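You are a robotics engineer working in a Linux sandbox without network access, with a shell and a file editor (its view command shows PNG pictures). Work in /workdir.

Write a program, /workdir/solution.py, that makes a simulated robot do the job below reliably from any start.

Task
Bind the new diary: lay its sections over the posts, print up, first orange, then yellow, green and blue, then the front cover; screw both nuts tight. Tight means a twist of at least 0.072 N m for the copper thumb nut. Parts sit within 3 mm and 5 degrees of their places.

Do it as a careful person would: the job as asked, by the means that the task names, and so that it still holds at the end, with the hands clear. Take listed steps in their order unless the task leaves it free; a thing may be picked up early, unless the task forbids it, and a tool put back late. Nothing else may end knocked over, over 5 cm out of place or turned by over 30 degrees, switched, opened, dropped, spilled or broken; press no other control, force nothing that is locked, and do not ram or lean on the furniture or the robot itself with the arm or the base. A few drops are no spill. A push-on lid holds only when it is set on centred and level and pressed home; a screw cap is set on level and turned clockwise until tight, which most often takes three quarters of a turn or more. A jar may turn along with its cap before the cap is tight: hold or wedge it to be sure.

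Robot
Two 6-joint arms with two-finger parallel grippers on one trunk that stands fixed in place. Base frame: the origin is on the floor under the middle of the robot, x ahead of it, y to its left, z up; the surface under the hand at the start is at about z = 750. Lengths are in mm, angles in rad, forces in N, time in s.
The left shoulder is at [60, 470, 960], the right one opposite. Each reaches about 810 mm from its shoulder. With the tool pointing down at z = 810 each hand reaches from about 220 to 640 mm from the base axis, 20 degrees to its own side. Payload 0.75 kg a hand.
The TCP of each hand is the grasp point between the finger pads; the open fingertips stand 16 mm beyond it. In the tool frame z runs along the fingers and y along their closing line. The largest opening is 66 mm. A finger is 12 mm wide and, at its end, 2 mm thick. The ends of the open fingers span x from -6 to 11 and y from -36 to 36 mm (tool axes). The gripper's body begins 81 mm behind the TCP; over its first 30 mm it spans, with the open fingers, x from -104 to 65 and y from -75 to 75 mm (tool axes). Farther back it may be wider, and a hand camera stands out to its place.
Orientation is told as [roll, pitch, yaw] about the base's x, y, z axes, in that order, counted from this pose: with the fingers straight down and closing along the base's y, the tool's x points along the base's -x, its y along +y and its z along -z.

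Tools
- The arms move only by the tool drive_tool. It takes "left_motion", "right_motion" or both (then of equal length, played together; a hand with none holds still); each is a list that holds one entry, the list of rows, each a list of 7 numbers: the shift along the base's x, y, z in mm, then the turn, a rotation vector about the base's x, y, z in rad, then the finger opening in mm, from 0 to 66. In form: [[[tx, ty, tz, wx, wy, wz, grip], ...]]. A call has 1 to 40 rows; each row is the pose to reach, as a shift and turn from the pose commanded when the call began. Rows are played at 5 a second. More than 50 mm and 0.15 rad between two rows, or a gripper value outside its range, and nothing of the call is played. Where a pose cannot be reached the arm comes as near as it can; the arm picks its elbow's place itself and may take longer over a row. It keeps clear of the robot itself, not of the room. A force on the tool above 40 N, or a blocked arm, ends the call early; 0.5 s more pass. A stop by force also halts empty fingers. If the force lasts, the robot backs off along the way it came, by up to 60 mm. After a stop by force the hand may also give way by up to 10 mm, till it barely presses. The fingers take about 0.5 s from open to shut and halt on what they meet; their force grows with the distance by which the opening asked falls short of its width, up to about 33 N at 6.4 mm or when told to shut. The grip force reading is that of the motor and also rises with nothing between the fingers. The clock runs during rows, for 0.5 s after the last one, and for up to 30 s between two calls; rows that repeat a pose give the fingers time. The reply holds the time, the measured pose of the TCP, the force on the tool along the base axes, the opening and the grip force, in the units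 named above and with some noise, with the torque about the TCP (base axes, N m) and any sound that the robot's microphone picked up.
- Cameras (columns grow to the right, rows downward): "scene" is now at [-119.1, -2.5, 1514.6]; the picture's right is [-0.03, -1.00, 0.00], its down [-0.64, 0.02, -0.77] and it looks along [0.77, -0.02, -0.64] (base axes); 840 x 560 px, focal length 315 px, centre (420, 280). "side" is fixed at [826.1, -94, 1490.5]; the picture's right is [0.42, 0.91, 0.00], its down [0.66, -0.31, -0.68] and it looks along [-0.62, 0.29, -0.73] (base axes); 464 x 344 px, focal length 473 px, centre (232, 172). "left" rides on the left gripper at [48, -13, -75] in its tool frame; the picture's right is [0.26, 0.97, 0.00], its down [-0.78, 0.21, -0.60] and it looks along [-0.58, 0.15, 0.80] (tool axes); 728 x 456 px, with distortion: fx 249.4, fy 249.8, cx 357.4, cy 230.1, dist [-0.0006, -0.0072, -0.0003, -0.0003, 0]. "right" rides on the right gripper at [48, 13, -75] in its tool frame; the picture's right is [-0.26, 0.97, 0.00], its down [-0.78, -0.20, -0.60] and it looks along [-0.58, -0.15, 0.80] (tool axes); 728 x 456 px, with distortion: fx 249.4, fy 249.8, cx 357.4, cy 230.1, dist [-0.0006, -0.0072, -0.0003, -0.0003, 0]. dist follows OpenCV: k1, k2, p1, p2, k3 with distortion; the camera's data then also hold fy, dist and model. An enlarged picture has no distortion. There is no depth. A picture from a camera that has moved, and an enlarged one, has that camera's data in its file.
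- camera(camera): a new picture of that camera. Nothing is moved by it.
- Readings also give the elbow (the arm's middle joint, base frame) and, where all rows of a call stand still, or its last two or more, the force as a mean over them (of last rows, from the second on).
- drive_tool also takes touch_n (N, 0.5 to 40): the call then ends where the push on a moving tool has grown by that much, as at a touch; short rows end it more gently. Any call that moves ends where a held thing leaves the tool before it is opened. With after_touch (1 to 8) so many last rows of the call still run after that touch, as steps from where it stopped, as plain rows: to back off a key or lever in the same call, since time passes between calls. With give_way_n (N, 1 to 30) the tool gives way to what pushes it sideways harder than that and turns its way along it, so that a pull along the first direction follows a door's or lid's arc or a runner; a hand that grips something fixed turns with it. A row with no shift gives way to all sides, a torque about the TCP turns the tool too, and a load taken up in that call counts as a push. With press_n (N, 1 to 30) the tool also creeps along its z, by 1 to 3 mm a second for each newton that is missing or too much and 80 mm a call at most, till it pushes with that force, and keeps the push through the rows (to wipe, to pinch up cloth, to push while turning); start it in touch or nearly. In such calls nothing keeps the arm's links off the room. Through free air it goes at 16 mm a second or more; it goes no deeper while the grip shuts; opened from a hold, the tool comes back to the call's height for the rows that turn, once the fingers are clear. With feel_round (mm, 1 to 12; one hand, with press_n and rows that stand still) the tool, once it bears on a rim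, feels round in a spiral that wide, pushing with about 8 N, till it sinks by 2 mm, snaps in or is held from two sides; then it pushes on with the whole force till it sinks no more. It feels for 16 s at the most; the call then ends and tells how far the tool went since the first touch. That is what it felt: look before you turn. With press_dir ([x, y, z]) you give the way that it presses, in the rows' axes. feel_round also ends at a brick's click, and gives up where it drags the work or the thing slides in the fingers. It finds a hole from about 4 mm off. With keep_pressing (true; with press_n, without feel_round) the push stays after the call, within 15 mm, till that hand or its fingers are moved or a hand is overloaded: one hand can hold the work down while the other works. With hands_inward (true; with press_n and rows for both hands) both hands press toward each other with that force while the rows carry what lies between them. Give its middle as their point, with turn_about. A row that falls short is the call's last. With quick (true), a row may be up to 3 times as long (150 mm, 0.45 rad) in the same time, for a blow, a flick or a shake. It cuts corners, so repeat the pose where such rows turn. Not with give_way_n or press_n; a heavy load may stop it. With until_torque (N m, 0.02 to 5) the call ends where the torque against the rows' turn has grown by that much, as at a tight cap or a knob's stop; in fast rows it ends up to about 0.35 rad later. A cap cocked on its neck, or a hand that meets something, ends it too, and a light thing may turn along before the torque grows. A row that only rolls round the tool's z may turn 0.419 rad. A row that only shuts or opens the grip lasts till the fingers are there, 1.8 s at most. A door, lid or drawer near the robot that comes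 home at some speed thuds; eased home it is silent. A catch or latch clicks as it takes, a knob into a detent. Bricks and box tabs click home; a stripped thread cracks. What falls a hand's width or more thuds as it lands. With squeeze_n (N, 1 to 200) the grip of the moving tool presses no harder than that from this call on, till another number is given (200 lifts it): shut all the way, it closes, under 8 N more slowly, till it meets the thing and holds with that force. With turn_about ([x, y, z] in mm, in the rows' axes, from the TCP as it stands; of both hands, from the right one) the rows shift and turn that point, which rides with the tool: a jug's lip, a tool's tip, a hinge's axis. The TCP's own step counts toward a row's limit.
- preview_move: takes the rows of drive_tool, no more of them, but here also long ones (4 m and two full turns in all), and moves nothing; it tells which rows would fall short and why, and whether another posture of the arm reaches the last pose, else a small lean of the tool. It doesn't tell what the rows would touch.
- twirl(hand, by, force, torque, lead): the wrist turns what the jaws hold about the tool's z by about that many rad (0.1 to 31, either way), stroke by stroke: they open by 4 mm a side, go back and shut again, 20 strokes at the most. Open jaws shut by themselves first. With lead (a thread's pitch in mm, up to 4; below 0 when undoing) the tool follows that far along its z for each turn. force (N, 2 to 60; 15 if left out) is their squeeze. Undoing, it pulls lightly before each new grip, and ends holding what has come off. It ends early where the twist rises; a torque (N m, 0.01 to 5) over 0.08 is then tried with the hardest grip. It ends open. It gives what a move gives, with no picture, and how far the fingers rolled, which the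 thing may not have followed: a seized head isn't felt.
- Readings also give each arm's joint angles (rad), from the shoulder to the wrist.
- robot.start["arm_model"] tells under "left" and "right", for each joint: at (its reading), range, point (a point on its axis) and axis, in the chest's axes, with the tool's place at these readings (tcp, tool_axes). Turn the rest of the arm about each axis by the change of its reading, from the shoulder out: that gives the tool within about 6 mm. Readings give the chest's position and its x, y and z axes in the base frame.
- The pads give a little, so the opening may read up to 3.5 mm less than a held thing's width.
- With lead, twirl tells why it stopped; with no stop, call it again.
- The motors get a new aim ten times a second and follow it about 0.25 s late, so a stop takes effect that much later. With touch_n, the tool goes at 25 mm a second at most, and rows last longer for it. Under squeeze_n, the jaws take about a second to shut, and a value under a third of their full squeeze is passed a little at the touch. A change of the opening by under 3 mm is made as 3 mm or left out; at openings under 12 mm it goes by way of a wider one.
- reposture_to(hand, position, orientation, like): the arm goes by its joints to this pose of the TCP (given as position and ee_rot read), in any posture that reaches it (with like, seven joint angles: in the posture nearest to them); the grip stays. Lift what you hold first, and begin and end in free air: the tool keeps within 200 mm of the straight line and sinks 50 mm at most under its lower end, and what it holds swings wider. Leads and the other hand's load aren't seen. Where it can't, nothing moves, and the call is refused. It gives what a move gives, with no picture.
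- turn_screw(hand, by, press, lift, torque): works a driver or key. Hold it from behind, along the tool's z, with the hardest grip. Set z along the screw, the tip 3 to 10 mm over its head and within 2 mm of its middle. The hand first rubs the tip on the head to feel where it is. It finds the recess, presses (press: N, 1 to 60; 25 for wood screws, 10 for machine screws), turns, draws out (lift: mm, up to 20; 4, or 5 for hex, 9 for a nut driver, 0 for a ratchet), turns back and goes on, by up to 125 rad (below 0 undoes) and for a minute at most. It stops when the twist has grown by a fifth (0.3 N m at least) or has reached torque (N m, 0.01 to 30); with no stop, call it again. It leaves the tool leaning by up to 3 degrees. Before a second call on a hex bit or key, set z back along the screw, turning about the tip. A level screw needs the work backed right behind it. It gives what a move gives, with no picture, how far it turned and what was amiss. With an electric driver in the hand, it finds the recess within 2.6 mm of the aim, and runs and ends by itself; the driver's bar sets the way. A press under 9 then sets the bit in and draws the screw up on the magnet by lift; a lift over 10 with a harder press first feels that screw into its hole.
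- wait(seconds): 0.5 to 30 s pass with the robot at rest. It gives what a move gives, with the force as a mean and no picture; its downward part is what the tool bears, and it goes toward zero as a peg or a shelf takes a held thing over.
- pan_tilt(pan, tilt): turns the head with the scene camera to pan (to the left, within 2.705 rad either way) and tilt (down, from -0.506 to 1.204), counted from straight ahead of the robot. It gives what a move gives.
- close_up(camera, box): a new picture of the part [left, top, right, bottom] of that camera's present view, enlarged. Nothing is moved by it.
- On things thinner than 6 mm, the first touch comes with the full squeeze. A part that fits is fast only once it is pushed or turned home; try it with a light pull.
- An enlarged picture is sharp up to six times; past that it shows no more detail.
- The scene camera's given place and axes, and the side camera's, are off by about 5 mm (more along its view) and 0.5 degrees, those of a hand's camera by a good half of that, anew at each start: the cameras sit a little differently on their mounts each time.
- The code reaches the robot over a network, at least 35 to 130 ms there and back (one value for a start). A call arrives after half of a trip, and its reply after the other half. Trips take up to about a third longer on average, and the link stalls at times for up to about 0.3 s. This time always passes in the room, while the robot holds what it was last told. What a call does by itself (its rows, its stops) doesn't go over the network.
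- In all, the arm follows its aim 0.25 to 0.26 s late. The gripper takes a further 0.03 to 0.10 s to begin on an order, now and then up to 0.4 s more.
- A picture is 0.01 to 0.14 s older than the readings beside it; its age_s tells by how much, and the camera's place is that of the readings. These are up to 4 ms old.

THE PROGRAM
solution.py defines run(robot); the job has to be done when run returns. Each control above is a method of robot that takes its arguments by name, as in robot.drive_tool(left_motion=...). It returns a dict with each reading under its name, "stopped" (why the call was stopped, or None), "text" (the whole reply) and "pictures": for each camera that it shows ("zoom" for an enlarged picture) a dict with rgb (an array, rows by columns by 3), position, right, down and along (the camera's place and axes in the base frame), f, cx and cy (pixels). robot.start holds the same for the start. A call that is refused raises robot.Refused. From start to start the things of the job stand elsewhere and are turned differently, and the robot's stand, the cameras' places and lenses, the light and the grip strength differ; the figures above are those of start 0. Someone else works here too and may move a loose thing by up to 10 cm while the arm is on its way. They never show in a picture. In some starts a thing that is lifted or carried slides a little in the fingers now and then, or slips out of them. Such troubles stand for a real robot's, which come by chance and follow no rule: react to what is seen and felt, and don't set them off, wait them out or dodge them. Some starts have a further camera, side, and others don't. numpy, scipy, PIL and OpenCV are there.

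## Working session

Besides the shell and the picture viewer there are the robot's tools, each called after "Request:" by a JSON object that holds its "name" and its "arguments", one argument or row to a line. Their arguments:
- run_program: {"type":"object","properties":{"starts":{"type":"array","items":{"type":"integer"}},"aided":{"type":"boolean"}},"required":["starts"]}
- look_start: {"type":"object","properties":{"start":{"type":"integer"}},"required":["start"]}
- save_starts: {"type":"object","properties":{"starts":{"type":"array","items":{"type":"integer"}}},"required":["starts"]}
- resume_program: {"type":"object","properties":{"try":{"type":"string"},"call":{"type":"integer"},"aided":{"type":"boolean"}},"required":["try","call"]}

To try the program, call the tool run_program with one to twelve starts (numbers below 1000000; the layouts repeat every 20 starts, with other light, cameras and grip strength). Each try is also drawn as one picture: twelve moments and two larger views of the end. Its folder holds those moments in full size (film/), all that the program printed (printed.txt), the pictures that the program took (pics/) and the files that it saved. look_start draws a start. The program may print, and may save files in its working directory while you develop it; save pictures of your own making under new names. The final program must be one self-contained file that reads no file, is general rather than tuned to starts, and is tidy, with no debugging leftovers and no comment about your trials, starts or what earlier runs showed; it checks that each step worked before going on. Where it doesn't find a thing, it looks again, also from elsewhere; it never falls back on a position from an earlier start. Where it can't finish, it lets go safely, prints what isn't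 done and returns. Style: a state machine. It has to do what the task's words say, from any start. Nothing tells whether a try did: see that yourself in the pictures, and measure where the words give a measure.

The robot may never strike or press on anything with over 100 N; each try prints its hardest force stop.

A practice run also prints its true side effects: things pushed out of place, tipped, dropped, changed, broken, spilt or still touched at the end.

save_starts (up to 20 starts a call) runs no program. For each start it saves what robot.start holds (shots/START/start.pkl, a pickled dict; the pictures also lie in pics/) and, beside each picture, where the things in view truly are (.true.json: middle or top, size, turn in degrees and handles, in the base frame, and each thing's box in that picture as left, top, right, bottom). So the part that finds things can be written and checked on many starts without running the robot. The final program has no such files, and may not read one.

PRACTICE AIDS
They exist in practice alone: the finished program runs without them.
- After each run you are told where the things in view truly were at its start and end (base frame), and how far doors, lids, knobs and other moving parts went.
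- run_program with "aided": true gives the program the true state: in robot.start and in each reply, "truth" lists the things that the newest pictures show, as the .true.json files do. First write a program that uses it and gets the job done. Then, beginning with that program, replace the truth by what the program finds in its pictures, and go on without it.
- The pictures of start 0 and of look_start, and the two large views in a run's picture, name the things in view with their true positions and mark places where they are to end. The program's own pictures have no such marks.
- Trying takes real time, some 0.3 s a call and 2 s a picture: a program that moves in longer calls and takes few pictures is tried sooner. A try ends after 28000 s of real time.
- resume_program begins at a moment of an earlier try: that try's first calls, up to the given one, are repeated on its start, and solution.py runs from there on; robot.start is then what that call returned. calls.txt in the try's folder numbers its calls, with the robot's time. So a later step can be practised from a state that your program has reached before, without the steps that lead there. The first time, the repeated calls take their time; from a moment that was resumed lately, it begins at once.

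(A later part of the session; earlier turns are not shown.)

```bash
cd /workdir && sed -n 325,485p src/f_job.py
```

```text
                return State.CHOOSE
            del sightings[misfits.argmax()]
        raise Trouble("the cameras do not agree on the cradle")

    def choose(self):
        """The next piece of work."""
        if len(self.laid) < len(PARTS):
            return State.FETCH
        self.post = first(post for post in (*self.screwed, 1, 0) if post not in self.twists)
        if self.post is None:
            self.slide = -self.slid
            return State.SLIDE_CRADLE if np.linalg.norm(self.slid) > 12 else State.FINISH
        tool = Pose(None, self.cradle(POSTS[self.post])) @ nut_grasp(0)
        if self.right.overreach(tool, 14).any():
            self.slide = -self.right.overreach(tool, 30)
            return State.SLIDE_CRADLE
        return State.RETURN_TO_NUT if self.post in self.screwed else State.FIND_NUT

    # ---- laying the parts

    def find_sorter(self):
        """Returns a close view of the sorter. Its slots are told apart at first, while all of them are filled."""
        parts = PARTS[len(self.laid):]
        known = {part: y for part, y in self.slots.items() if part in parts}
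        for view in self.desk_views():
            guesses = sorter_guesses(view, self.table, parts)
            if known:
                moved = [pose @ Pose(None, Y * (slots[parts[-1]] - known[parts[-1]])) for pose, slots in guesses]
                guesses = [(pose, known) for pose in (self.sorter, *moved)]
            fit, slots = max(((Fit([view], filled_sorter(slots), guess, on_desk(8, 4), self.arm_bodies()), slots)
                              for guess, slots in guesses), key=lambda entry: entry[0].quality)
            if fit.quality > 0.5:
                self.park(self.right, self.left)
                solids = filled_sorter(slots)
                view = self.rig.look(fit.pose(corners_of(solids)))
                self.sorter = locate("the sorter", [view], solids, fit.pose, on_desk(3, 2), self.arm_bodies())
                self.slots = slots
                return view
        raise Trouble("the sorter with the remaining parts was not found")

    def fetch(self):
        """The left hand draws the part out of the sorter."""
        rig, left, part = self.rig, self.left, self.part
        view = self.find_sorter()
        around = [self.rest_of_sorter()]
        standing = locate(part.name, [view], part.solids, self.sorter @ part.in_slot(self.slots[part]),
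                          spread([3, 1, 1], [3, 0.3, 1], Z * part.half[1]), around + self.arm_bodies())
        ready = (standing @ LEFT_GRASP).advanced(-45)
        left.grip = 26
        left.swing(left.solve(ready.shifted(Z * 50), LEFT_AT_SORTER))
        left.move(ready, speed=10)
        view = rig.look(standing([[74, -52, 0], [74, 10, 0], [0, -52, 0]]), left)
        standing = locate(part.name, [view], part.solids, standing, sideways(standing), around + self.arm_bodies(), 0.3)
        self.take_part(left, standing, LEFT_GRASP)
        left.berth = left.wish
        left.rise()
        left.confirm()
        return State.HAND_OVER

    def retrieve(self):
        """Take up a part that has slipped and toppled."""
        rig, part = self.rig, self.part
        last = self.lost_at or self.sorter @ part.in_slot(self.slots[part])
        middle = np.r_[last.p[:2], self.table + 50]
        self.park(self.right, self.left)
        views = [view for view in (rig.look(middle, None, 190), self.overlook(self.left, middle, 330, 190)) if view]
        things = [self.rest_of_sorter(), (CRADLE, self.cradle), *self.stack()]
        pose = fallen_part(views, part, last, self.table, things + self.arm_bodies())
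        plan = edge_grasp(rig, part, pose, [*things, (TRUNK, Pose()), (DESK_TOP, Pose(None, self.table * Z))])
        if not plan:
            raise Trouble(f"no hand can get at {part.name}")
        arm, grasp, tool, opening = plan
        self.park(self.left if arm is self.right else self.right)
        arm.grip = opening
        arm.swing(arm.solve(arm.raised(tool.advanced(-45), 130), arm.upright(tool)))
        arm.move(tool.advanced(-45), speed=10)
        self.close_in(arm, tool)
        with suppress(Trouble):    # it sits right only when it has been lifted
            arm.grasp(part.thickness, part.name)
        self.held, arm.cargo, arm.berth = grasp.inv(), grasp.inv()(part.corners), arm.wish
        arm.rise()
        arm.confirm()
        return State.HAND_OVER if arm is self.left else State.THREAD

    def close_in(self, arm, tool):
        arm.move(tool.advanced(-36), speed=8)
        arm.settle(tool.advanced(-36).p, tolerance=2.5)
        arm.move(tool, speed=8)
        arm.settle(tool.p, tolerance=1.0)

    def take_part(self, arm, pose, grasp):
        self.close_in(arm, pose @ grasp)
        arm.grasp(self.part.thickness, self.part.name)
        self.held = arm.pose.inv() @ pose
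        arm.cargo = self.held(self.part.corners)

    def hand_over(self):
        """The right hand takes the part by its fore edge, so that it can lay it down print up."""
        rig, left, right, part = self.rig, self.left, self.right, self.part
        left.swing(offering(left, self.held.inv()))
        offered = left.pose @ self.held
        view = rig.look(offered(part.corners))
        offered = locate(part.name, [view], part.solids, offered, in_fingers(offered), self.arm_bodies())
        ready = (offered @ RIGHT_GRASP).advanced(-45)
        right.grip = 26
        right.swing(right.solve(ready.shifted(-70 * Y), RIGHT_AT_HAND_OVER))
        right.move(ready)
        view = rig.look(offered([[-74, -52, 0], [30, -52, 0], [-20, 50, 0]]), right)
        offered = locate(part.name, [view], part.solids, offered, sideways(offered), self.arm_bodies(), 0.3)
        self.take_part(right, offered, RIGHT_GRASP)
        right.berth = right.solve(self.tool_for_holes_at(POSTS[0, 2]), RIGHT_AT_CRADLE)
        left.release(26)
        left.move(left.goal.advanced(-50), left.goal.advanced(-50).shifted(120 * Y))
        right.confirm()
        return State.THREAD

    def tool_for_holes_at(self, height, lean=0.1):
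        """The holes stand on the posts' lines, with the fore edge raised so that the hand clears stack and desk."""
        turn = rot(-X * max(lean, (30 - height) / 171))
        holes = Pose(turn, [0, POSTS[0, 1], height]) @ Pose(None, -self.part.holes.mean(0))
        return self.cradle @ holes @ self.held.inv()

    def thread(self):
        """Bring the holes over the tops of the posts; if they bear on them, lift and try a little aside."""
        right, part, top = self.right, self.part, POSTS[0, 2]
        right.swing(right.solve(self.tool_for_holes_at(top + 110), RIGHT_AT_CRADLE))
        self.watch_posts()
        self.sight_cradle([self.rig.look(self.cradle(corners_of(CRADLE)), self.left)], right.pose @ self.held)
        right.move(self.tool_for_holes_at(top + 14), speed=10)
        for aside in (0 * X, 0 * X, X, -X, Y, -Y):
            self.sight_holes()
            right.move(self.tool_for_holes_at(top + 4), speed=3)
            right.settle(self.cradle(POSTS.mean(0) + 4 * Z), self.held(part.holes.mean(0)), 1.0, (1, 1, 0.4))
            self.sight_holes()
            right.move(self.tool_for_holes_at(top + 3), speed=3)
            right.sink(self.cradle(POSTS.mean(0) + aside - 5 * Z), self.held(part.holes.mean(0)), 0.5)
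            if self.sight_holes()[:, 2].max() < -1.8:
                return State.LOWER
            right.relax()
            right.move(right.goal.shifted(10 * Z), speed=3)
        raise Trouble(f"{part.name} does not go over the posts")

    def lower(self):
        """Slide the part down the posts; the light cover would not drop the last bit, so it is taken right down."""
        right = self.right
        right.relax()
        right.move(self.tool_for_holes_at(self.stack_top + 3, 0.14), speed=1.5)
        if self.part is PARTS[-1]:
            right.sink(self.cradle([0, POSTS[0, 1], self.stack_top - 2]), self.held(self.part.holes.mean(0)))
            right.relax()
        right.release(self.part.thickness + 6)
        right.move(right.goal.shifted(self.cradle.R @ [-5, -42, 5]), speed=5)
        right.rise()
        return State.CHECK_PART

    def check_part(self):
        part = self.part
        place = Pose(None, [0, POSTS[0, 1] - part.holes[0, 1], self.stack_top + part.half[2]])
        seen = self.sight_part(self.cradle @ place)
        seen = self.cradle.inv() @ seen
        error = place.step_to(seen)
```

```bash
cd /workdir && cat src/d_shapes.py src/e_rig.py
```

```text
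# ---------------------------------------------------------------- shapes
# Parts and cradle have x towards the head of the page, y towards the spine and z out of the print.

def box(xs, ys, zs, colour, traced=True):
    return Solid([(x, y, z) for x in xs for y in ys for z in zs], colour, traced)


def round_solid(rings, colour, centre=(0, 0), traced=True):
    angles = np.arange(24) * np.pi / 12
    return Solid([(centre[0] + r * np.cos(a), centre[1] + r * np.sin(a), z) for r, z in rings for a in angles],
                 colour, traced)


def finger_solids(gap):
    """The fingers with a small margin."""
    levels = [(17, (-2.5, 11), (0, 3)), (-45, (-24, 28), (0, 17)), (-60, (-27, 30), (-0.5, 30)),
              (-81, (-27, 30), (-0.5, 32))]
    return [Solid([(x, side * (gap / 2 + y), z) for z, xs, ys in piece for x in xs for y in ys], "black", False)
            for side in (-1, 1) for piece in (levels[:2], levels[1:])]


def corners_of(solids):
    return np.vstack([solid.corners for solid in solids])


HAND_BODY = [box(*span, "black", False) for span in (
    ((-25, 35), (-75, 75), (-115, -81)), ((-104, -25), (-24, 24), (-135, -81)),
    ((30, 66), (-30, 30), (-100, -65)), ((-35, 35), (-45, 45), (-230, -115)))]
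HAND_HULL = corners_of(HAND_BODY + finger_solids(66))


def hand_solids(gap):
    return finger_solids(gap) + HAND_BODY


TRUNK = [box((-200, 190), (-600, 600), (0, 833), "black")]
DESK_TOP = [box((0, 900), (-900, 900), (-100, 0), "white")]

# The cradle's origin is the middle of the back cover's upper face.
CRADLE_HEIGHT = 53.0
POSTS = np.array([[-40.0, 42.5, 29.0], [40.0, 42.5, 29.0]])
CRADLE_RIM = [((-88.4, 88.4), (55.1, 67)), *(((76.6 * s, 88.4 * s), (-64.9, 55.1)) for s in (-1, 1)),
              *(((60.5 * s, 76.6 * s), (-64.9, -55.1)) for s in (-1, 1))]
CRADLE = [
    box((-70, 70), (-51, 33), (0, 0.2), "white"),
    box((-76, 76), (-54.5, 54.5), (-3, 0), "navy", False),
    *(box(xs, ys, (-53, -0.1), "brown") for xs, ys in CRADLE_RIM),
    *(box(xs, ys, (-0.1, 0), "brown top") for xs, ys in CRADLE_RIM),
    box((-76.6, 76.6), (-25, 55.1), (-53, -3), "brown", False),
    *(box((60.5 * s, 76.6 * s), (-55.1, -25), (-53, -3), "brown", False) for s in (-1, 1)),
    *(round_solid([(2.5, 0), (2.5, 28), (1.5, 29)], "copper", post[:2], False) for post in POSTS),
]

POST_TIP = [round_solid([(2.5, -6), (2.5, -1), (1.5, 0)], "copper")]

# The sorter's origin is the middle of its foot, with x along the slots and z up.
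SLOTS = 38.0 * np.arange(-2, 3)
SORTER = [box((-60, 60), (-90, 90), (0, 8), "wood"),
          *(box((-60, 60), (y + 3.5 * s, y + 8.5 * s), (8, 40), "wood", False) for y in SLOTS for s in (-1, 1))]

# A nut's origin is the middle of its underside.
NUT_WIDTH, NUT_HEIGHT, PITCH = 20.0, 11.0, 0.8
NUT = [round_solid([(9.9, 0), (9.9, 8.8), (8.2, 10.3), (2, 11)], "copper")]


class Part:
    """A section or the front cover; its origin is its middle."""

    def __init__(self, name, colour, length, width, thickness):
        self.name, self.colour, self.thickness = name, colour, thickness
        self.half = x, y, z = np.array([length, width, thickness]) / 2
        self.holes = np.array([[post[0], y - 12, -z] for post in POSTS])
        self.corners = box((-x, x), (-y, y), (-z, z), colour).corners
        if colour == "navy":
            self.solids = [box((-x, x), (-y, y), (-z, z - 0.1), "navy"), box((-x, x), (-y, y), (z - 0.1, z), "navy top")]
        else:
            self.solids = [*(box((-x, x), (-y, y), (s * z, s * (z - 0.7)), colour) for s in (-1, 1)),
                           box((-x, x), (-y, y), (0.7 - z, z - 0.7), "white")]

    def in_slot(self, y):
        return Pose(np.c_[-X, -Z, -Y], [0, y, 8 + self.half[1]])


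PARTS = [*(Part(f"the {colour} section", colour, 148, 105, 5) for colour in ("orange", "yellow", "green", "blue")),
         Part("the front cover", "navy", 152, 109, 3)]
STACK_HEIGHT = sum(part.thickness for part in PARTS)


# ---------------------------------------------------------------- the robot

FINEST_DETAIL = 2.8    # pixels to a mm; the shapes are not known more finely


class Rig:
    """Both arms and the cameras, with the latest readings."""

    def __init__(self, robot):
        self.robot, self.reading = robot, robot.start
        self.left, self.right = self.arms = Arm(self, "left"), Arm(self, "right")
        self.wide, self.casts, self.scene_error = {}, {}, Pose()

    def call(self, name, **arguments):
        try:
            reply = getattr(self.robot, name)(**arguments)
        except self.robot.Refused as refusal:
            raise Trouble(f"{name} was refused: {refusal}") from None
        if "left_position" in reply:
            self.reading = reply
        return reply

    def prepare_cameras(self):
        """Aim the head at the desk, and note each camera's lens, tint and mount."""
        self.call("pan_tilt", pan=0.0, tilt=0.92)
        for name in ("scene", "left", "right"):
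            picture = self.call("camera", camera=name)["pictures"][name]
            self.casts[name] = colour_cast(picture["rgb"])
            self.wide[name] = View(picture, self.casts[name])
        for arm in self.arms:
            arm.given_mount = arm.mount = arm.read_pose.inv() @ self.wide[arm.side].pose

    def look(self, points, arm=None, margin=20.0):
        """An enlarged view of the points, from the scene camera or from an arm's camera."""
        name = arm.side if arm else "scene"
        wide = self.wide[name]
        if arm:
            wide.pose = arm.pose @ arm.mount
        pixels = wide.project(np.reshape(points, (-1, 1, 3)) + margin * OCTAHEDRON).reshape(-1, 2)
        low, high = np.clip([pixels.min(0), pixels.max(0)], 0, wide.size)
        half = wide.size / 2 * np.clip(np.max((high - low) / wide.size), 1 / 6, 0.98)
        middle = np.clip((low + high) / 2, half, wide.size - half)
        frame_box = [int(round(v)) for v in (*(middle - half), *(middle + half))]
        picture = self.call("close_up", camera=name, box=frame_box)["pictures"]["zoom"]
        depth = max(wide.pose.inv()(np.reshape(points, (-1, 3)).mean(0))[2], 70)
        view = View(picture, self.casts[name], min(1.0, FINEST_DETAIL * depth / picture["f"]))
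        if arm:
            view.joints = arm.joints_at(view.pose @ arm.given_mount.inv())
            view.pose = arm.true_pose(view.joints) @ arm.mount
        else:
            view.given_pose, view.pose = view.pose, view.pose @ self.scene_error
        return view


def camera_posture(arm, target, azimuth, elevation, distance, roll=0.0):
    """Joints that show the target between the open fingers, seen along the azimuth; angles in degrees."""
    azimuth, elevation, roll = np.radians([azimuth, elevation, roll])
    ahead = np.array([np.cos(azimuth), np.sin(azimuth), 0])
    along = ahead * np.cos(elevation) - Z * np.sin(elevation)
    camera = frame(ahead + Z, along, target - distance * along) @ Pose(rot(Z * roll) @ rot(-0.35 * X))
    q = arm.upright(camera @ arm.mount.inv())
    return q if q is not None and arm.lowest(q) > FREE_AIR else None


def first(candidates):
    return next((candidate for candidate in candidates if candidate is not None), None)


class Sighting:
    """The cradle's pose in the frame of an arm's camera or, with no arm, of the scene camera."""

    def __init__(self, rig, arm, cradle):
        view = rig.look(cradle(corners_of(CRADLE)), arm, 35 if arm else 20)
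        prior = spread(5, 3 if arm else 0.6, cradle.p - view.pose.p)
        fit = Fit([view], CRADLE, cradle, prior, arm.bodies() if arm else ())
        self.rig, self.arm, self.quality, self.seen = rig, arm, fit.quality, view.pose.inv() @ fit.pose
        self.stand = (view.joints, arm.kin.load(view.joints)) if arm else view.given_pose
        self.whiten = np.linalg.inv(np.linalg.cholesky(4 * fit.covariance + spread(0.2, 0.12)))

    def misfit(self, cradle):
        if self.arm:
            camera = self.arm.true_pose(*self.stand) @ self.arm.mount
        else:
            camera = self.stand @ self.rig.scene_error
        return self.whiten @ cradle.step_to(camera @ self.seen)


def adjust(rig, cradle, sightings):
    """Adjust the arms' errors, the camera mounts and the cradle's pose so that all sightings of the cradle agree.

    Returns the cradle's pose and each sighting's misfit.
    """
    degree = np.radians(1)
    arm_scale = np.r_[degree * np.array([1, 1, 0, 1, 2.5, 2, 2]), degree * np.array([0, .04, 0, .04, .15, .15, 0]),
                      2, 2, 3, [0.3 * degree] * 3, 3, 3, 3, 0.4 * degree, 0.4 * degree, 0]
    scale = np.r_[30, 30, 2, 0, 0, 3 * degree, 5, 5, 8, [0.5 * degree] * 3, arm_scale, arm_scale]
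    free = scale > 0
    # The readings are nearly right where the hands usually work.
    usual = [arm.kin.inverse(Pose(TOOL_DOWN, [400, 0.4 * arm.kin.shoulder[1], 810]), arm.kin.at) for arm in rig.arms]

    def errors(numbers):
        values = np.zeros(len(scale))
        values[free] = numbers * scale[free]
        placed, rig.scene_error = cradle.stepped(values[:6]), Pose().stepped(values[6:12])
        for arm, q, own in zip(rig.arms, usual, np.split(values[12:], 2)):
            arm.base, arm.offsets, arm.flex, arm.mount = Pose(), own[:7], own[7:14], arm.given_mount.stepped(own[14:20])
            arm.base = Pose(None, arm.kin.forward(q).p).stepped(own[20:]) @ Pose(None, -arm.true_pose(q).p)
        return placed, np.array([sighting.misfit(placed) for sighting in sightings])

    def residuals(numbers):
        rows = errors(numbers)[1]
        return np.r_[(rows / (1 + np.sum(rows ** 2, axis=1, keepdims=True) / 16) ** 0.3).ravel(), numbers]

    placed, rows = errors(least_squares(residuals, np.zeros(free.sum()), max_nfev=30, ftol=1e-4).x)
    return placed, np.linalg.norm(rows, axis=1)


# ---------------------------------------------------------------- finding things on the desk

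TABLE = 750.0
DESK = np.stack(np.meshgrid(np.arange(200.0, 660, 5), np.arange(-420.0, 440, 5), [0.0]), -1).reshape(-1, 3)


def locate(name, views, solids, guess, prior, others, least=0.4, spacing=5.0):
    """The pose of a thing near the guess; the search is widened once before the thing counts as missing."""
    fit = Fit(views, solids, guess, prior, others, spacing)
    if fit.quality < least + 0.25:
        wider = Fit(views, solids, guess, 12 * prior, others, spacing)
        fit = wider if wider.quality > fit.quality + 0.12 else fit
    if fit.quality < least:
        raise Trouble(f"{name} is not where it was expected")
    return fit.pose


def on_desk(shift, turn):
    """The spread of a thing that stands on the desk."""
    return spread([shift, shift, 0.7], [0.2, 0.2, turn])


def sideways(pose):
    """The spread of a part whose place is known well but for the way that it faces."""
    return spread([0.3, 0.3, 1.5], [0.4, 0.4, 0.1], axes=pose.R)


def in_fingers(pose):
    return spread([3, 3, 0.6], [0.7, 0.7, 3], axes=pose.R)


def sweep(view, points, colours, yaw):
    """For each place on the desk and each colour, how well that colour fits at each of the points."""
    pixels = view.project(DESK[:, None] + flat_pose(None, yaw)(points))
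    return np.stack([sample(view.mask(colour, 1.5), pixels) * view.shows(pixels) for colour in colours], axis=1)


def cradle_guesses(view, table):
    """Likely cradle poses: a brown rim on three sides, with something else inside and the desk beyond."""
    rim = [(x, y, 0) for x in (-82, 82) for y in range(-55, 61, 23)] + [(x, 61, 0) for x in range(-60, 61, 24)]
    rest = [(x, y, 0) for x in (-40, 0, 40) for y in (-35, 0, 22)] + [(-20, -75, 0), (0, -75, 0)]
    rest += [(104, y, 0) for y in (-40, 0, 40)] + [(x, 96, 0) for x in (-40, 0, 40)]
    found = []
    for yaw in range(-40, 41, 5):
        brown = sweep(view, np.array(rim + rest) + Z * (table + CRADLE_HEIGHT), ["brown"], yaw)[:, 0]
        score = brown[:, :len(rim)].mean(1) - brown[:, len(rim):].mean(1)
        found.append((score.max(), flat_pose(DESK[score.argmax()] + Z * (table + CRADLE_HEIGHT), yaw)))
    return [pose for _, pose in sorted(found, key=lambda entry: -entry[0])[:2]]


def sorter_guesses(view, table, parts):
    """Likely sorter poses, each with the slot of every part that should still stand in it."""
    points = [(x, y + side, table + z) for y in SLOTS for x in (-66, -5, 30, 66) for z, side in ((80, 0), (100, 0))]
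    found = []
    for yaw in range(-40, 41, 4):
        fits = sweep(view, points, [part.colour for part in parts], yaw)
        fits = fits.reshape(len(DESK), len(parts), len(SLOTS), -1).mean(-1)
        score = np.minimum(fits.max(2).sum(1), np.sort(fits.max(1))[:, -len(parts):].sum(1))
        for _ in range(2):
            best = score.argmax()
            rows, slots = linear_sum_assignment(-fits[best])
            found.append((fits[best][rows, slots].sum(), flat_pose(DESK[best] + Z * table, yaw), tuple(slots)))
            score[np.linalg.norm(DESK - DESK[best], axis=1) < 30] = 0
    guesses = []
    for _, pose, slots in sorted(found, key=lambda entry: -entry[0]):
        if all(slots != other or np.linalg.norm(pose.p - place.p) > 25 for place, other in guesses):
            guesses.append((pose, slots))
    return [(pose, dict(zip(parts, SLOTS[list(slots)]))) for pose, slots in guesses[:3]]


def nut_sized_blobs(view, table):
    """Places on the desk where something has the colour and size of a nut."""
    blobs = cv2.morphologyEx(np.uint8(view.mask("copper") > 0.5), cv2.MORPH_CLOSE, np.ones((5, 5), np.uint8))
    for left, top, width, height, area in cv2.connectedComponentsWithStats(blobs)[2][1:]:
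        place = view.on_level([left + width / 2, top + height / 2], table + 6) - 6 * Z
        scale = view.f / view.pose.inv()(place)[2]
        within = np.all((place > DESK.min(0) - 20)[:2] & (place < DESK.max(0) + 20)[:2])
        if within and scale > 0 and 110 < area / scale ** 2 < 750 and max(width, height) / scale < 42:
            yield place


def resting_nut(place, tip=0, yaw=0):
    """The pose of a nut at a place on the desk, tipped by 0, 90 or 180 degrees towards the yaw."""
    middle = place + Z * (NUT_WIDTH if tip == 90 else NUT_HEIGHT) / 2
    return flat_pose(middle, yaw) @ Pose(rot(Y * np.radians(tip))).advanced(-NUT_HEIGHT / 2)


def ribbing(view, face):
    """How strongly a round face shows the fine radial ribs that a nut has on its top."""
    angles = np.arange(144) * np.pi / 72
    rings = np.arange(5, 8, 0.5)[:, None, None] * np.c_[np.cos(angles), np.sin(angles), 0 * angles]
    power = np.abs(np.fft.rfft(sample(view.light, view.project(face(rings))).sum((0, 2)))) ** 2
    return np.sqrt(power[21:28].sum() / power[0])


def tumbled_nut(view, place, others):
    """The pose of a nut that may lie any way up, from a close view; None if the thing is no nut."""
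    guesses = [resting_nut(place), *(resting_nut(place, 90, yaw) for yaw in range(0, 360, 30))]
    fit = max((Fit([view], NUT, guess, spread([2, 2, 0.2], [0, 0, 10]), others, spacing=2) for guess in guesses),
              key=lambda fit: fit.quality)
    if fit.quality < 0.4:
        return None
    if fit.pose.R[2, 2] > 0.5 and ribbing(view, fit.pose.advanced(10.5)) < 0.01:
        return resting_nut(fit.pose.p, 180)
    return fit.pose


def hole_contrast(view, part, pose):
    """How much the places of both holes differ from the face round them."""
    upper = np.sign(pose.inv()(view.pose.p)[2]) * part.half[2]
    centres = np.c_[part.holes[:, :2], [upper] * 2]
    light = np.log(sample(view.light, view.project(pose(centres[:, None] + 6 * OCTAHEDRON * [1, 1, 0]))) + 0.004)
    return np.linalg.norm(light[:, 2] - np.median(light[:, [0, 1, 3, 4]], axis=1), axis=1).min()


def fallen_part(views, part, last, table, others):
    """The pose of a part that has toppled near its last pose: a random search for where it covers its colour."""
    random = np.random.default_rng(0)
    grid = np.stack(np.meshgrid(*[np.linspace(-1.125, 1.125, 10)] * 2, [0.0]), -1).reshape(-1, 3)
    inside = np.abs(grid).max(1) < 1
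    weights = inside / inside.sum() - ~inside / (~inside).sum()
    reach = np.array([130, 130, 60, 1.9, 0.3, 0.5])
    poses = np.r_[last.p[:2], table + 60, 0, 0, 0] + reach * random.uniform(-1, 1, (20000, 6))
    for share in 0.15 * 0.8 ** np.arange(12):
        turns = (Rotation.from_rotvec(poses[:, 5:] * Z) * Rotation.from_matrix(last.R)
                 * Rotation.from_euler("xz", poses[:, 3:5])).as_matrix()
        points = grid * part.half @ turns.transpose(0, 2, 1) + poses[:, None, :3]
        score = sum(sample(view.mask(part.colour, 4.0), view.project(points)) @ weights for view in views)
        guess, kept = Pose(turns[score.argmax()], poses[score.argmax(), :3]), poses[np.argsort(-score)[:60]]
        poses = np.vstack([kept, kept.repeat(50, axis=0) + share * reach * random.standard_normal((3000, 6))])
    pose = locate(part.name, views[-1:], part.solids, guess, spread(3, 3), others)
    other_way = pose @ Pose(rot(X * np.pi))
    return other_way if hole_contrast(views[-1], part, other_way) > hole_contrast(views[-1], part, pose) + 0.3 else pose


def moved_solids(solids, pose):
    return [Solid(pose(solid.corners), solid.colour, solid.traced) for solid in solids]


def filled_sorter(slots):
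    return SORTER + [solid for part, y in slots.items() for solid in moved_solids(part.solids, part.in_slot(y))]
```

```bash
cd /workdir && cat src/x_debug.py tmp/n23.py; cat tools/mk.sh; cat tmp/t36.py
```

```text
# ---- development layer
import pickle, time, traceback
np.set_printoptions(precision=2,suppress=True,linewidth=170)
T0=time.time()
LOG=dict(fits=[],moves=[],notes=[]); CALLS=[0]; TRUTH={}; RIG=[None]
KNOWN=('time_s','left_','right_','chest','head pan','left joints allow','right joints allow')
def extra(r): return [l for l in r['text'].split('\n') if not l.startswith(KNOWN)]
def _truth(r):
    if r.get('truth'):
        TRUTH['nuts']=[]
        for t in r['truth']:
            if 'nut' in t['name']: TRUTH['nuts'].append(t)
            else: TRUTH[t['name'].split()[0] if 'travel' not in t['name'] else 'x']=t
def tr(n):
    t=TRUTH.get(n)
    return t and ([(x['centre'],x['yaw'],x['tilt']) for x in t] if n=='nuts' else (t['centre'],t['yaw'],t['tilt'],t['foot_top_z']))
_call=Rig.call
def call(self,name,**a):
    if RIG[0] is None: RIG[0]=self; _truth(self.robot.start)
    CALLS[0]+=1
    if CALLS[0]>1600 or time.time()-T0>6000: raise KeyboardInterrupt('cap')
    r=_call(self,name,**a); _truth(r)
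    if name not in('close_up','camera','preview_move') and (extra(r) or r['stopped']): print('   [%d] %s:'%(CALLS[0],name),extra(r),r['stopped'])
    return r
Rig.call=call
_look=Rig.look
def look(self,points,arm=None,*a,**k):
    v=_look(self,points,arm,*a,**k); v.number=CALLS[0]; v.cast=self.casts[arm.side if arm else 'scene']
    LOG.setdefault('views',[]).append((v.number,arm and arm.side,(v.pose.R,v.pose.p),v.cast,dict(TRUTH),v.f)); return v
Rig.look=look
_fit=Fit.__init__
def _S(ss): return [(s.corners.astype('f4'),s.colour,s.traced) for s in ss]
def fit(self,views,solids,guess,prior,others=(),*a,**k):
    _fit(self,views,solids,guess,prior,others,*a,**k)
    st=traceback.extract_stack(); who=[f.name for f in st if not f.name.startswith('<') and f.name!='locate'][-2]
    LOG['fits'].append(dict(who=who,views=[(v.number,(v.pose.R,v.pose.p),v.cast) for v in views],solids=_S(solids),guess=(guess.R,guess.p),prior=prior,others=[(_S(s),(p.R,p.p)) for s,p in others],pose=(self.pose.R,self.pose.p),q=self.quality,n=self.support,a=a,k=k))
    d=guess.step_to(self.pose)
    if who not in('find_nut','tumbled_nut') or self.quality>0.4: print('   fit%d %s %s q%.2f n%d d'%(len(LOG['fits'])-1,who,[v.number for v in views],self.quality,self.support),d[:3].round(1),np.degrees(d[3:]).round(1))
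Fit.__init__=fit
_follow=Arm.follow
def follow(self,path,*a,**k):
    r=_follow(self,path,*a,**k)
    if self.in_step: LOG['moves'].append((CALLS[0],self.side,len(path),self.joints_at(self.aim),self.joints,self.wish.copy(),self.push.copy(),self.kin.load(self.wish),len(self.cargo)))
    return r
Arm.follow=follow
def _count(name):
    f=getattr(Arm,name)
    def g(self,target,point=(0,0,0),*a,**k):
        n=CALLS[0]
        try: return f(self,target,point,*a,**k)
        finally: print('   [%d] %s %s'%(CALLS[0],name,self.side),(self.pose(point)-target).round(2),'calls',CALLS[0]-n,'Fz',self.read('wrist_force')[2])
    setattr(Arm,name,g)
_count('settle'); _count('sink')
def say(a,tag=''):
    e=a.goal.step_to(a.pose)
    print('   [%d]'%CALLS[0],tag,a.side,'p',a.pose.p.round(1),'err',e[:3].round(1),np.degrees(e[3:]).round(1),'F',a.read('wrist_force'),'T',a.read('torque'),'gap',a.gap,a.read('gripper_force'))
def NOTE(*a): print('   [%d]'%CALLS[0],*a)
def _after(cls,name,fn):
    f=getattr(cls,name)
    def g(self,*a,**k):
        r=f(self,*a,**k); fn(self,r,*a); return r
    setattr(cls,name,g)
_after(Binder,'sight_part',lambda j,r,*a:NOTE('holes',((j.cradle.inv()@r)(j.part.holes)-POSTS).ravel().round(1),np.degrees(rotvec((j.cradle.inv()@r).R)).round(1),'gap',j.right.gap,'cradle',j.cradle.p.round(1),tr(j.part.name.split()[1]) or ''))
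_after(Binder,'sight_nut',lambda j,r,*a:NOTE('nut at',(a[1].p+r).round(1),tr('nuts') or ''))
_after(Binder,'find_cradle',lambda j,r,*a:NOTE('cradle',j.cradle.p.round(1),np.degrees(rotvec(j.cradle.R))[2].round(1),tr('back') or ''))
_after(Binder,'plan_pick',lambda j,r,*a:NOTE('plan',r[0].side,r[1].p.round(1),r[1].R[:,2],r[2] and r[2].p.round(1),'nuts',np.array([n.p for n in j.loose_nuts]).round(0).tolist()))
_after(Binder,'inspect_nut',lambda j,r,*a:NOTE('inspect',r and (j.place_of(r).round(0),r.R[:,2].round(2)),tr('nuts') or ''))
_after(Arm,'grasp',lambda a,r,*x:NOTE('grasp',a.side,a.gap,a.read('gripper_force')))
_after(Arm,'twist_after',lambda a,r,*x:NOTE('twist_after',x[0],round(r,3),'q6 %.2f'%a.joints[6],'gap',a.gap))
_after(Arm,'roll',lambda a,r,*x:x[1]==0.14 and NOTE('stroke',r,'q6 %.2f'%a.joints[6],a.read('torque')[2],'gap',a.gap,a.pose.p.round(1)))
_eg=edge_grasp
def edge_grasp(arm,part,pose,ob):
    r=_eg(arm,part,pose,ob); NOTE('edge_grasp',pose.p.round(0),pose.R[:,2].round(2),tr(part.name.split()[1]) or '',r and (r[0].side,r[1].p,r[1].R[:,2],r[1].R[2,1],r[2].R[:,2],'slant %.0f'%np.degrees(np.arctan((r[3]-16)/22)))); return r
_adjust=adjust
def adjust(rig,*a):
    r=_adjust(rig,*a); NOTE('adjust',r[0].p,r[1].round(1),[np.degrees(x.offsets).round(1).tolist() for x in rig.arms]); return r
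import copy, base64, zlib
def _plain(v):
    if isinstance(v,Pose): return ('Pose',v.R,v.p)
    if isinstance(v,Arm): return ('Arm',v.side)
    if isinstance(v,Part): return ('Part',PARTS.index(v))
    if isinstance(v,State): return ('State',v.name)
    if isinstance(v,View): return ('View',v.f,v.centre,v.size,_plain(v.pose))
    if isinstance(v,list): return [_plain(x) for x in v]
    if isinstance(v,dict): return {_plain(k):_plain(x) for k,x in v.items()}
    return v
def _live(v,job):
    if isinstance(v,tuple) and v and isinstance(v[0],str):
        if v[0]=='Pose': return Pose(*v[1:])
        if v[0]=='Arm': return getattr(job.rig,v[1])
        if v[0]=='Part': return PARTS[v[1]]
        if v[0]=='State': return State[v[1]]
        if v[0]=='View':
            w=View.__new__(View); w.f,w.centre,w.size=v[1:4]; w.pose=_live(v[4],job); return w
    if isinstance(v,list): return [_live(x,job) for x in v]
    if isinstance(v,dict): return {_live(k,job):_live(x,job) for k,x in v.items()}
    return v
def _objs(job): return [job,job.rig,job.left,job.right]
def _wrap(name):
    f=getattr(Binder,name)
    def g(self):
        print('== [%d] %s t=%.0f'%(CALLS[0],name,self.rig.reading['time_s']))
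        LOG.setdefault('snaps',{})[CALLS[0]]=(name,[{k:copy.deepcopy(_plain(v)) for k,v in o.__dict__.items() if k not in('rig','robot','reading','kin','arms','left','right')} for o in _objs(self)],self.rig.robot.start['arm_model'])
        return f(self)
    setattr(Binder,name,g)
for _s in State:
    if hasattr(Binder,_s.name.lower()): _wrap(_s.name.lower())
def _run(robot):
    if 'SNAP' not in globals(): return Binder(robot).run()
    n,(name,states,model)=pickle.loads(zlib.decompress(base64.b64decode(SNAP)))
    robot.start['arm_model']=model; job=Binder(robot); CALLS[0]=n
    for o,d in zip(_objs(job),states): o.__dict__.update(_live(d,job))
    if 'experiment' in globals(): return experiment(job)
    job.run(State[globals().get('FROM',name).upper()])
def run(robot):
    try: _run(robot)
    except BaseException: print('CRASH',traceback.format_exc()[-700:])
    finally:
        pickle.dump(LOG,open('log.pkl','wb'))
        import resource; print('   memory',resource.getrusage(resource.RUSAGE_SELF).ru_maxrss//1024,'cpu %.0f real %.0f'%(time.process_time(),time.time()-T0)); print(' '*2600)

def _run(robot):
    job=Binder(robot); rnd=np.random.default_rng(int(abs(job.right.read('position')[0])*10)); done=set(); orig=Arm.rise
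    def rise(a):
        k=len(job.laid)
        if a is not job.left or k>4 or k in done or not len(a.cargo): return orig(a)
        done.add(k)
        if k<4 and rnd.random()<0.5: return orig(a)
        s={1:-1,2:1}.get(k,rnd.choice([-1,1])); start=a.goal; print('DROP',job.part.name,s)
        a.move(a.raised(start,40),speed=5); a.move(a.raised(start,60).shifted(Y*s*6).turned(-X*s*0.06).shifted(Y*s*5)); a.set_grip(16)
        raise Trouble('dropped')
    Arm.rise=rise; job.run()
#!/bin/sh
cd /workdir; cat src/a_kin.py src/b_arm.py src/c_cam.py src/d_shapes.py src/e_rig.py "$@" > solution.py; python3 -m py_compile solution.py
import sys,re,time,types; sys.path.insert(0,'/workdir/tools')
from show import *
exec(open('/workdir/src/f_job.py').read())
F=pickle.load(open('tmp/fallen.pkl','rb'))
rig=Rig(types.SimpleNamespace(start=start(0)))
for s,R,p in F+[(203,None,None)]:
    if s==203: rel=Pose(np.diag([-1.,-1,1]),[-11,65,41.5]); k=4
    else:
        log=getlog(rundir('046_start%d'%s)); J=log['snaps'][max(log['snaps'])][1][0]; k=len(J['laid']); rel=Pose(*J['sorter'][1:]).inv()@Pose(R,p)
    slots=dict(zip(PARTS,(-38,76,-76,38,0))); row=[]
    for (x,y,yaw,cx,cy) in ((455,10,0,455,-247),(455,210,0,455,-47),(373,227,5,405,-47),(351,116,-6,355,-147),(314,105,-2,305,-147),(343,54,5,355,-147),(407,109,-3,405,-147)):
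        so=flat_pose([x,y,750],yaw); t=time.time()
        ob=[(filled_sorter({q:slots[q] for q in PARTS[k+1:]}),so),(CRADLE,flat_pose([cx,cy,803],0)),(TRUNK,Pose()),(DESK_TOP,Pose(None,750*Z))]
        r=edge_grasp(rig,PARTS[k],so@rel,ob); r=r and r[1:]
        row.append('none %.0fs'%(time.time()-t) if not r else 'y%d a%.0f s%d sl%.0f %.0fs'%(r[0].p[1],np.degrees(np.arctan2(r[0].R[1,2],r[0].R[0,2]))%360,r[0].R[2,1],np.degrees(np.arctan((r[2]-16)/22)),time.time()-t))
    print(s,' | '.join(row))
```

```bash
cd /workdir && ls -d runs/047* tries/047* 2>/dev/null; cat tools/s.sh; for s in 322 326 329; do d=$(ls -d */047_start$s* | head -1); echo "#### $d"; grep -n -E "DROP|edge_grasp|RETRIEVE|FETCH:|== \[.*(retrieve|recover)" $d/printed.txt | cut -c1-330 | head -24; done
```

```text
runs/047_start320
runs/047_start321
runs/047_start322
runs/047_start324
runs/047_start325
runs/047_start326
runs/047_start329
runs/047_start336
#!/bin/sh
# s.sh RUNPREFIX : troubles and outcome of each try
for r in /workdir/runs/$1_*; do echo "## $(basename $r)"; grep -v '^ *$' $r/printed.txt | awk '/^== /{s=$2" "$3} /^[A-Z]/{print s": "$0} /drive_tool:|reposture_to:|wait:/{ if ($0 !~ /torque grew/) print s": "$0}' | cut -c1-${W:-170}; done
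#### runs/047_start322
135:DROP the green section 1
136:FETCH: dropped
137:== [170] recover t=376
152:FETCH: the green section is not where it was expected
153:== [177] recover t=386
158:== [180] retrieve t=396
160:   [183] edge_grasp [384.  41. 825.] [ 0.02 -0.67  0.74] ([385.0, 42.0, 824.0], 92.0, 42, [787.0, 861.0]) ('left', array([65.,  0.,  0.]), array([-0.77,  0.64,  0.  ]), np.float64(-1.0), array([ 0.77, -0.36, -0.53]), 'slant 8')
161:RETRIEVE: the left arm does not reach
162:== [183] recover t=403
177:FETCH: the green section is not where it was expected
178:== [189] recover t=413
193:FETCH: the green section is not where it was expected
194:== [194] recover t=423
199:== [197] retrieve t=433
201:   [200] edge_grasp [383.  42. 825.] [ 0.02 -0.67  0.74] ([385.0, 42.0, 824.0], 92.0, 42, [787.0, 861.0]) ('left', array([65.,  7.,  0.]), array([-0.77,  0.64,  0.  ]), np.float64(-1.0), array([ 0.76, -0.36, -0.53]), 'slant 8')
202:RETRIEVE: the left arm does not reach
203:== [200] recover t=440
218:FETCH: the green section is not where it was expected
219:== [206] recover t=450
234:FETCH: the green section is not where it was expected
235:== [211] recover t=460
240:== [214] retrieve t=470
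242:   [217] edge_grasp [384.  41. 825.] [ 0.02 -0.67  0.74] ([385.0, 42.0, 824.0], 92.0, 42, [787.0, 861.0]) ('left', array([65.,  0.,  0.]), array([-0.77,  0.64,  0.  ]), np.float64(-1.0), array([ 0.77, -0.36, -0.53]), 'slant 8')
243:RETRIEVE: the left arm does not reach
#### runs/047_start326
80:DROP the yellow section -1
81:FETCH: dropped
82:== [110] recover t=244
96:FETCH: the yellow section is not where it was expected
97:== [117] recover t=254
102:== [120] retrieve t=263
104:   [123] edge_grasp [443. 297. 769.] [-0.06 -0.5  -0.86] ([443.0, 300.0, 768.0], -97.0, 150, [740.0, 797.0]) ('left', array([ 65., -28.,   0.]), array([-0.91,  0.42,  0.  ]), np.float64(-1.0), array([ 0.84,  0.03, -0.54]), 'slant 24')
152:DROP the green section 1
153:FETCH: dropped
154:== [188] recover t=404
181:FETCH: the left arm does not reach
182:== [202] recover t=446
187:== [205] retrieve t=451
189:   [208] edge_grasp [415. 134. 824.] [-0.08 -0.67  0.74] ([415.0, 137.0, 824.0], 83.0, 42, [787.0, 861.0]) ('left', array([65., -7.,  0.]), array([-0.91,  0.42,  0.  ]), np.float64(-1.0), array([ 0.85, -0.22, -0.48]), 'slant 16')
190:RETRIEVE: the left arm does not reach
191:== [208] recover t=457
218:FETCH: the left arm does not reach
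219:== [221] recover t=501
246:FETCH: the left arm does not reach
247:== [233] recover t=538
252:== [236] retrieve t=543
254:   [239] edge_grasp [415. 133. 824.] [-0.08 -0.67  0.74] ([415.0, 137.0, 824.0], 83.0, 42, [787.0, 861.0]) ('left', array([65., -7.,  0.]), array([-0.91,  0.42,  0.  ]), np.float64(-1.0), array([ 0.85, -0.22, -0.48]), 'slant 16')
255:RETRIEVE: the left arm does not reach
256:== [239] recover t=549
#### runs/047_start329
80:DROP the yellow section -1
81:FETCH: dropped
82:== [105] recover t=239
146:DROP the green section 1
147:FETCH: dropped
148:== [172] recover t=376
153:== [177] retrieve t=386
155:   [180] edge_grasp [401.  73. 824.] [-0.03 -0.66  0.75] ([401.0, 70.0, 824.0], 87.0, 42, [787.0, 861.0]) ('left', array([65.,  7.,  0.]), array([-0.77,  0.64,  0.  ]), np.float64(-1.0), array([ 0.74, -0.42, -0.53]), 'slant 8')
156:RETRIEVE: the left arm does not reach
157:== [180] recover t=392
184:FETCH: the green section is not where it was expected
185:== [193] recover t=434
212:FETCH: the green section is not where it was expected
213:== [205] recover t=470
218:== [208] retrieve t=475
220:   [211] edge_grasp [401.  73. 824.] [-0.03 -0.67  0.74] ([401.0, 70.0, 824.0], 87.0, 42, [787.0, 861.0]) ('left', array([65.,  7.,  0.]), array([-0.77,  0.64,  0.  ]), np.float64(-1.0), array([ 0.74, -0.41, -0.53]), 'slant 8')
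221:RETRIEVE: the left arm does not reach
222:== [211] recover t=481
249:FETCH: the green section is not where it was expected
250:== [224] recover t=522
277:FETCH: the green section is not where it was expected
278:== [236] recover t=558
283:== [239] retrieve t=563
285:   [242] edge_grasp [401.  72. 824.] [-0.03 -0.67  0.74] ([401.0, 70.0, 824.0], 87.0, 42, [787.0, 861.0]) ('left', array([65.,  0.,  0.]), array([-0.77,  0.64,  0.  ]), np.float64(-1.0), array([ 0.74, -0.41, -0.53]), 'slant 8')
```

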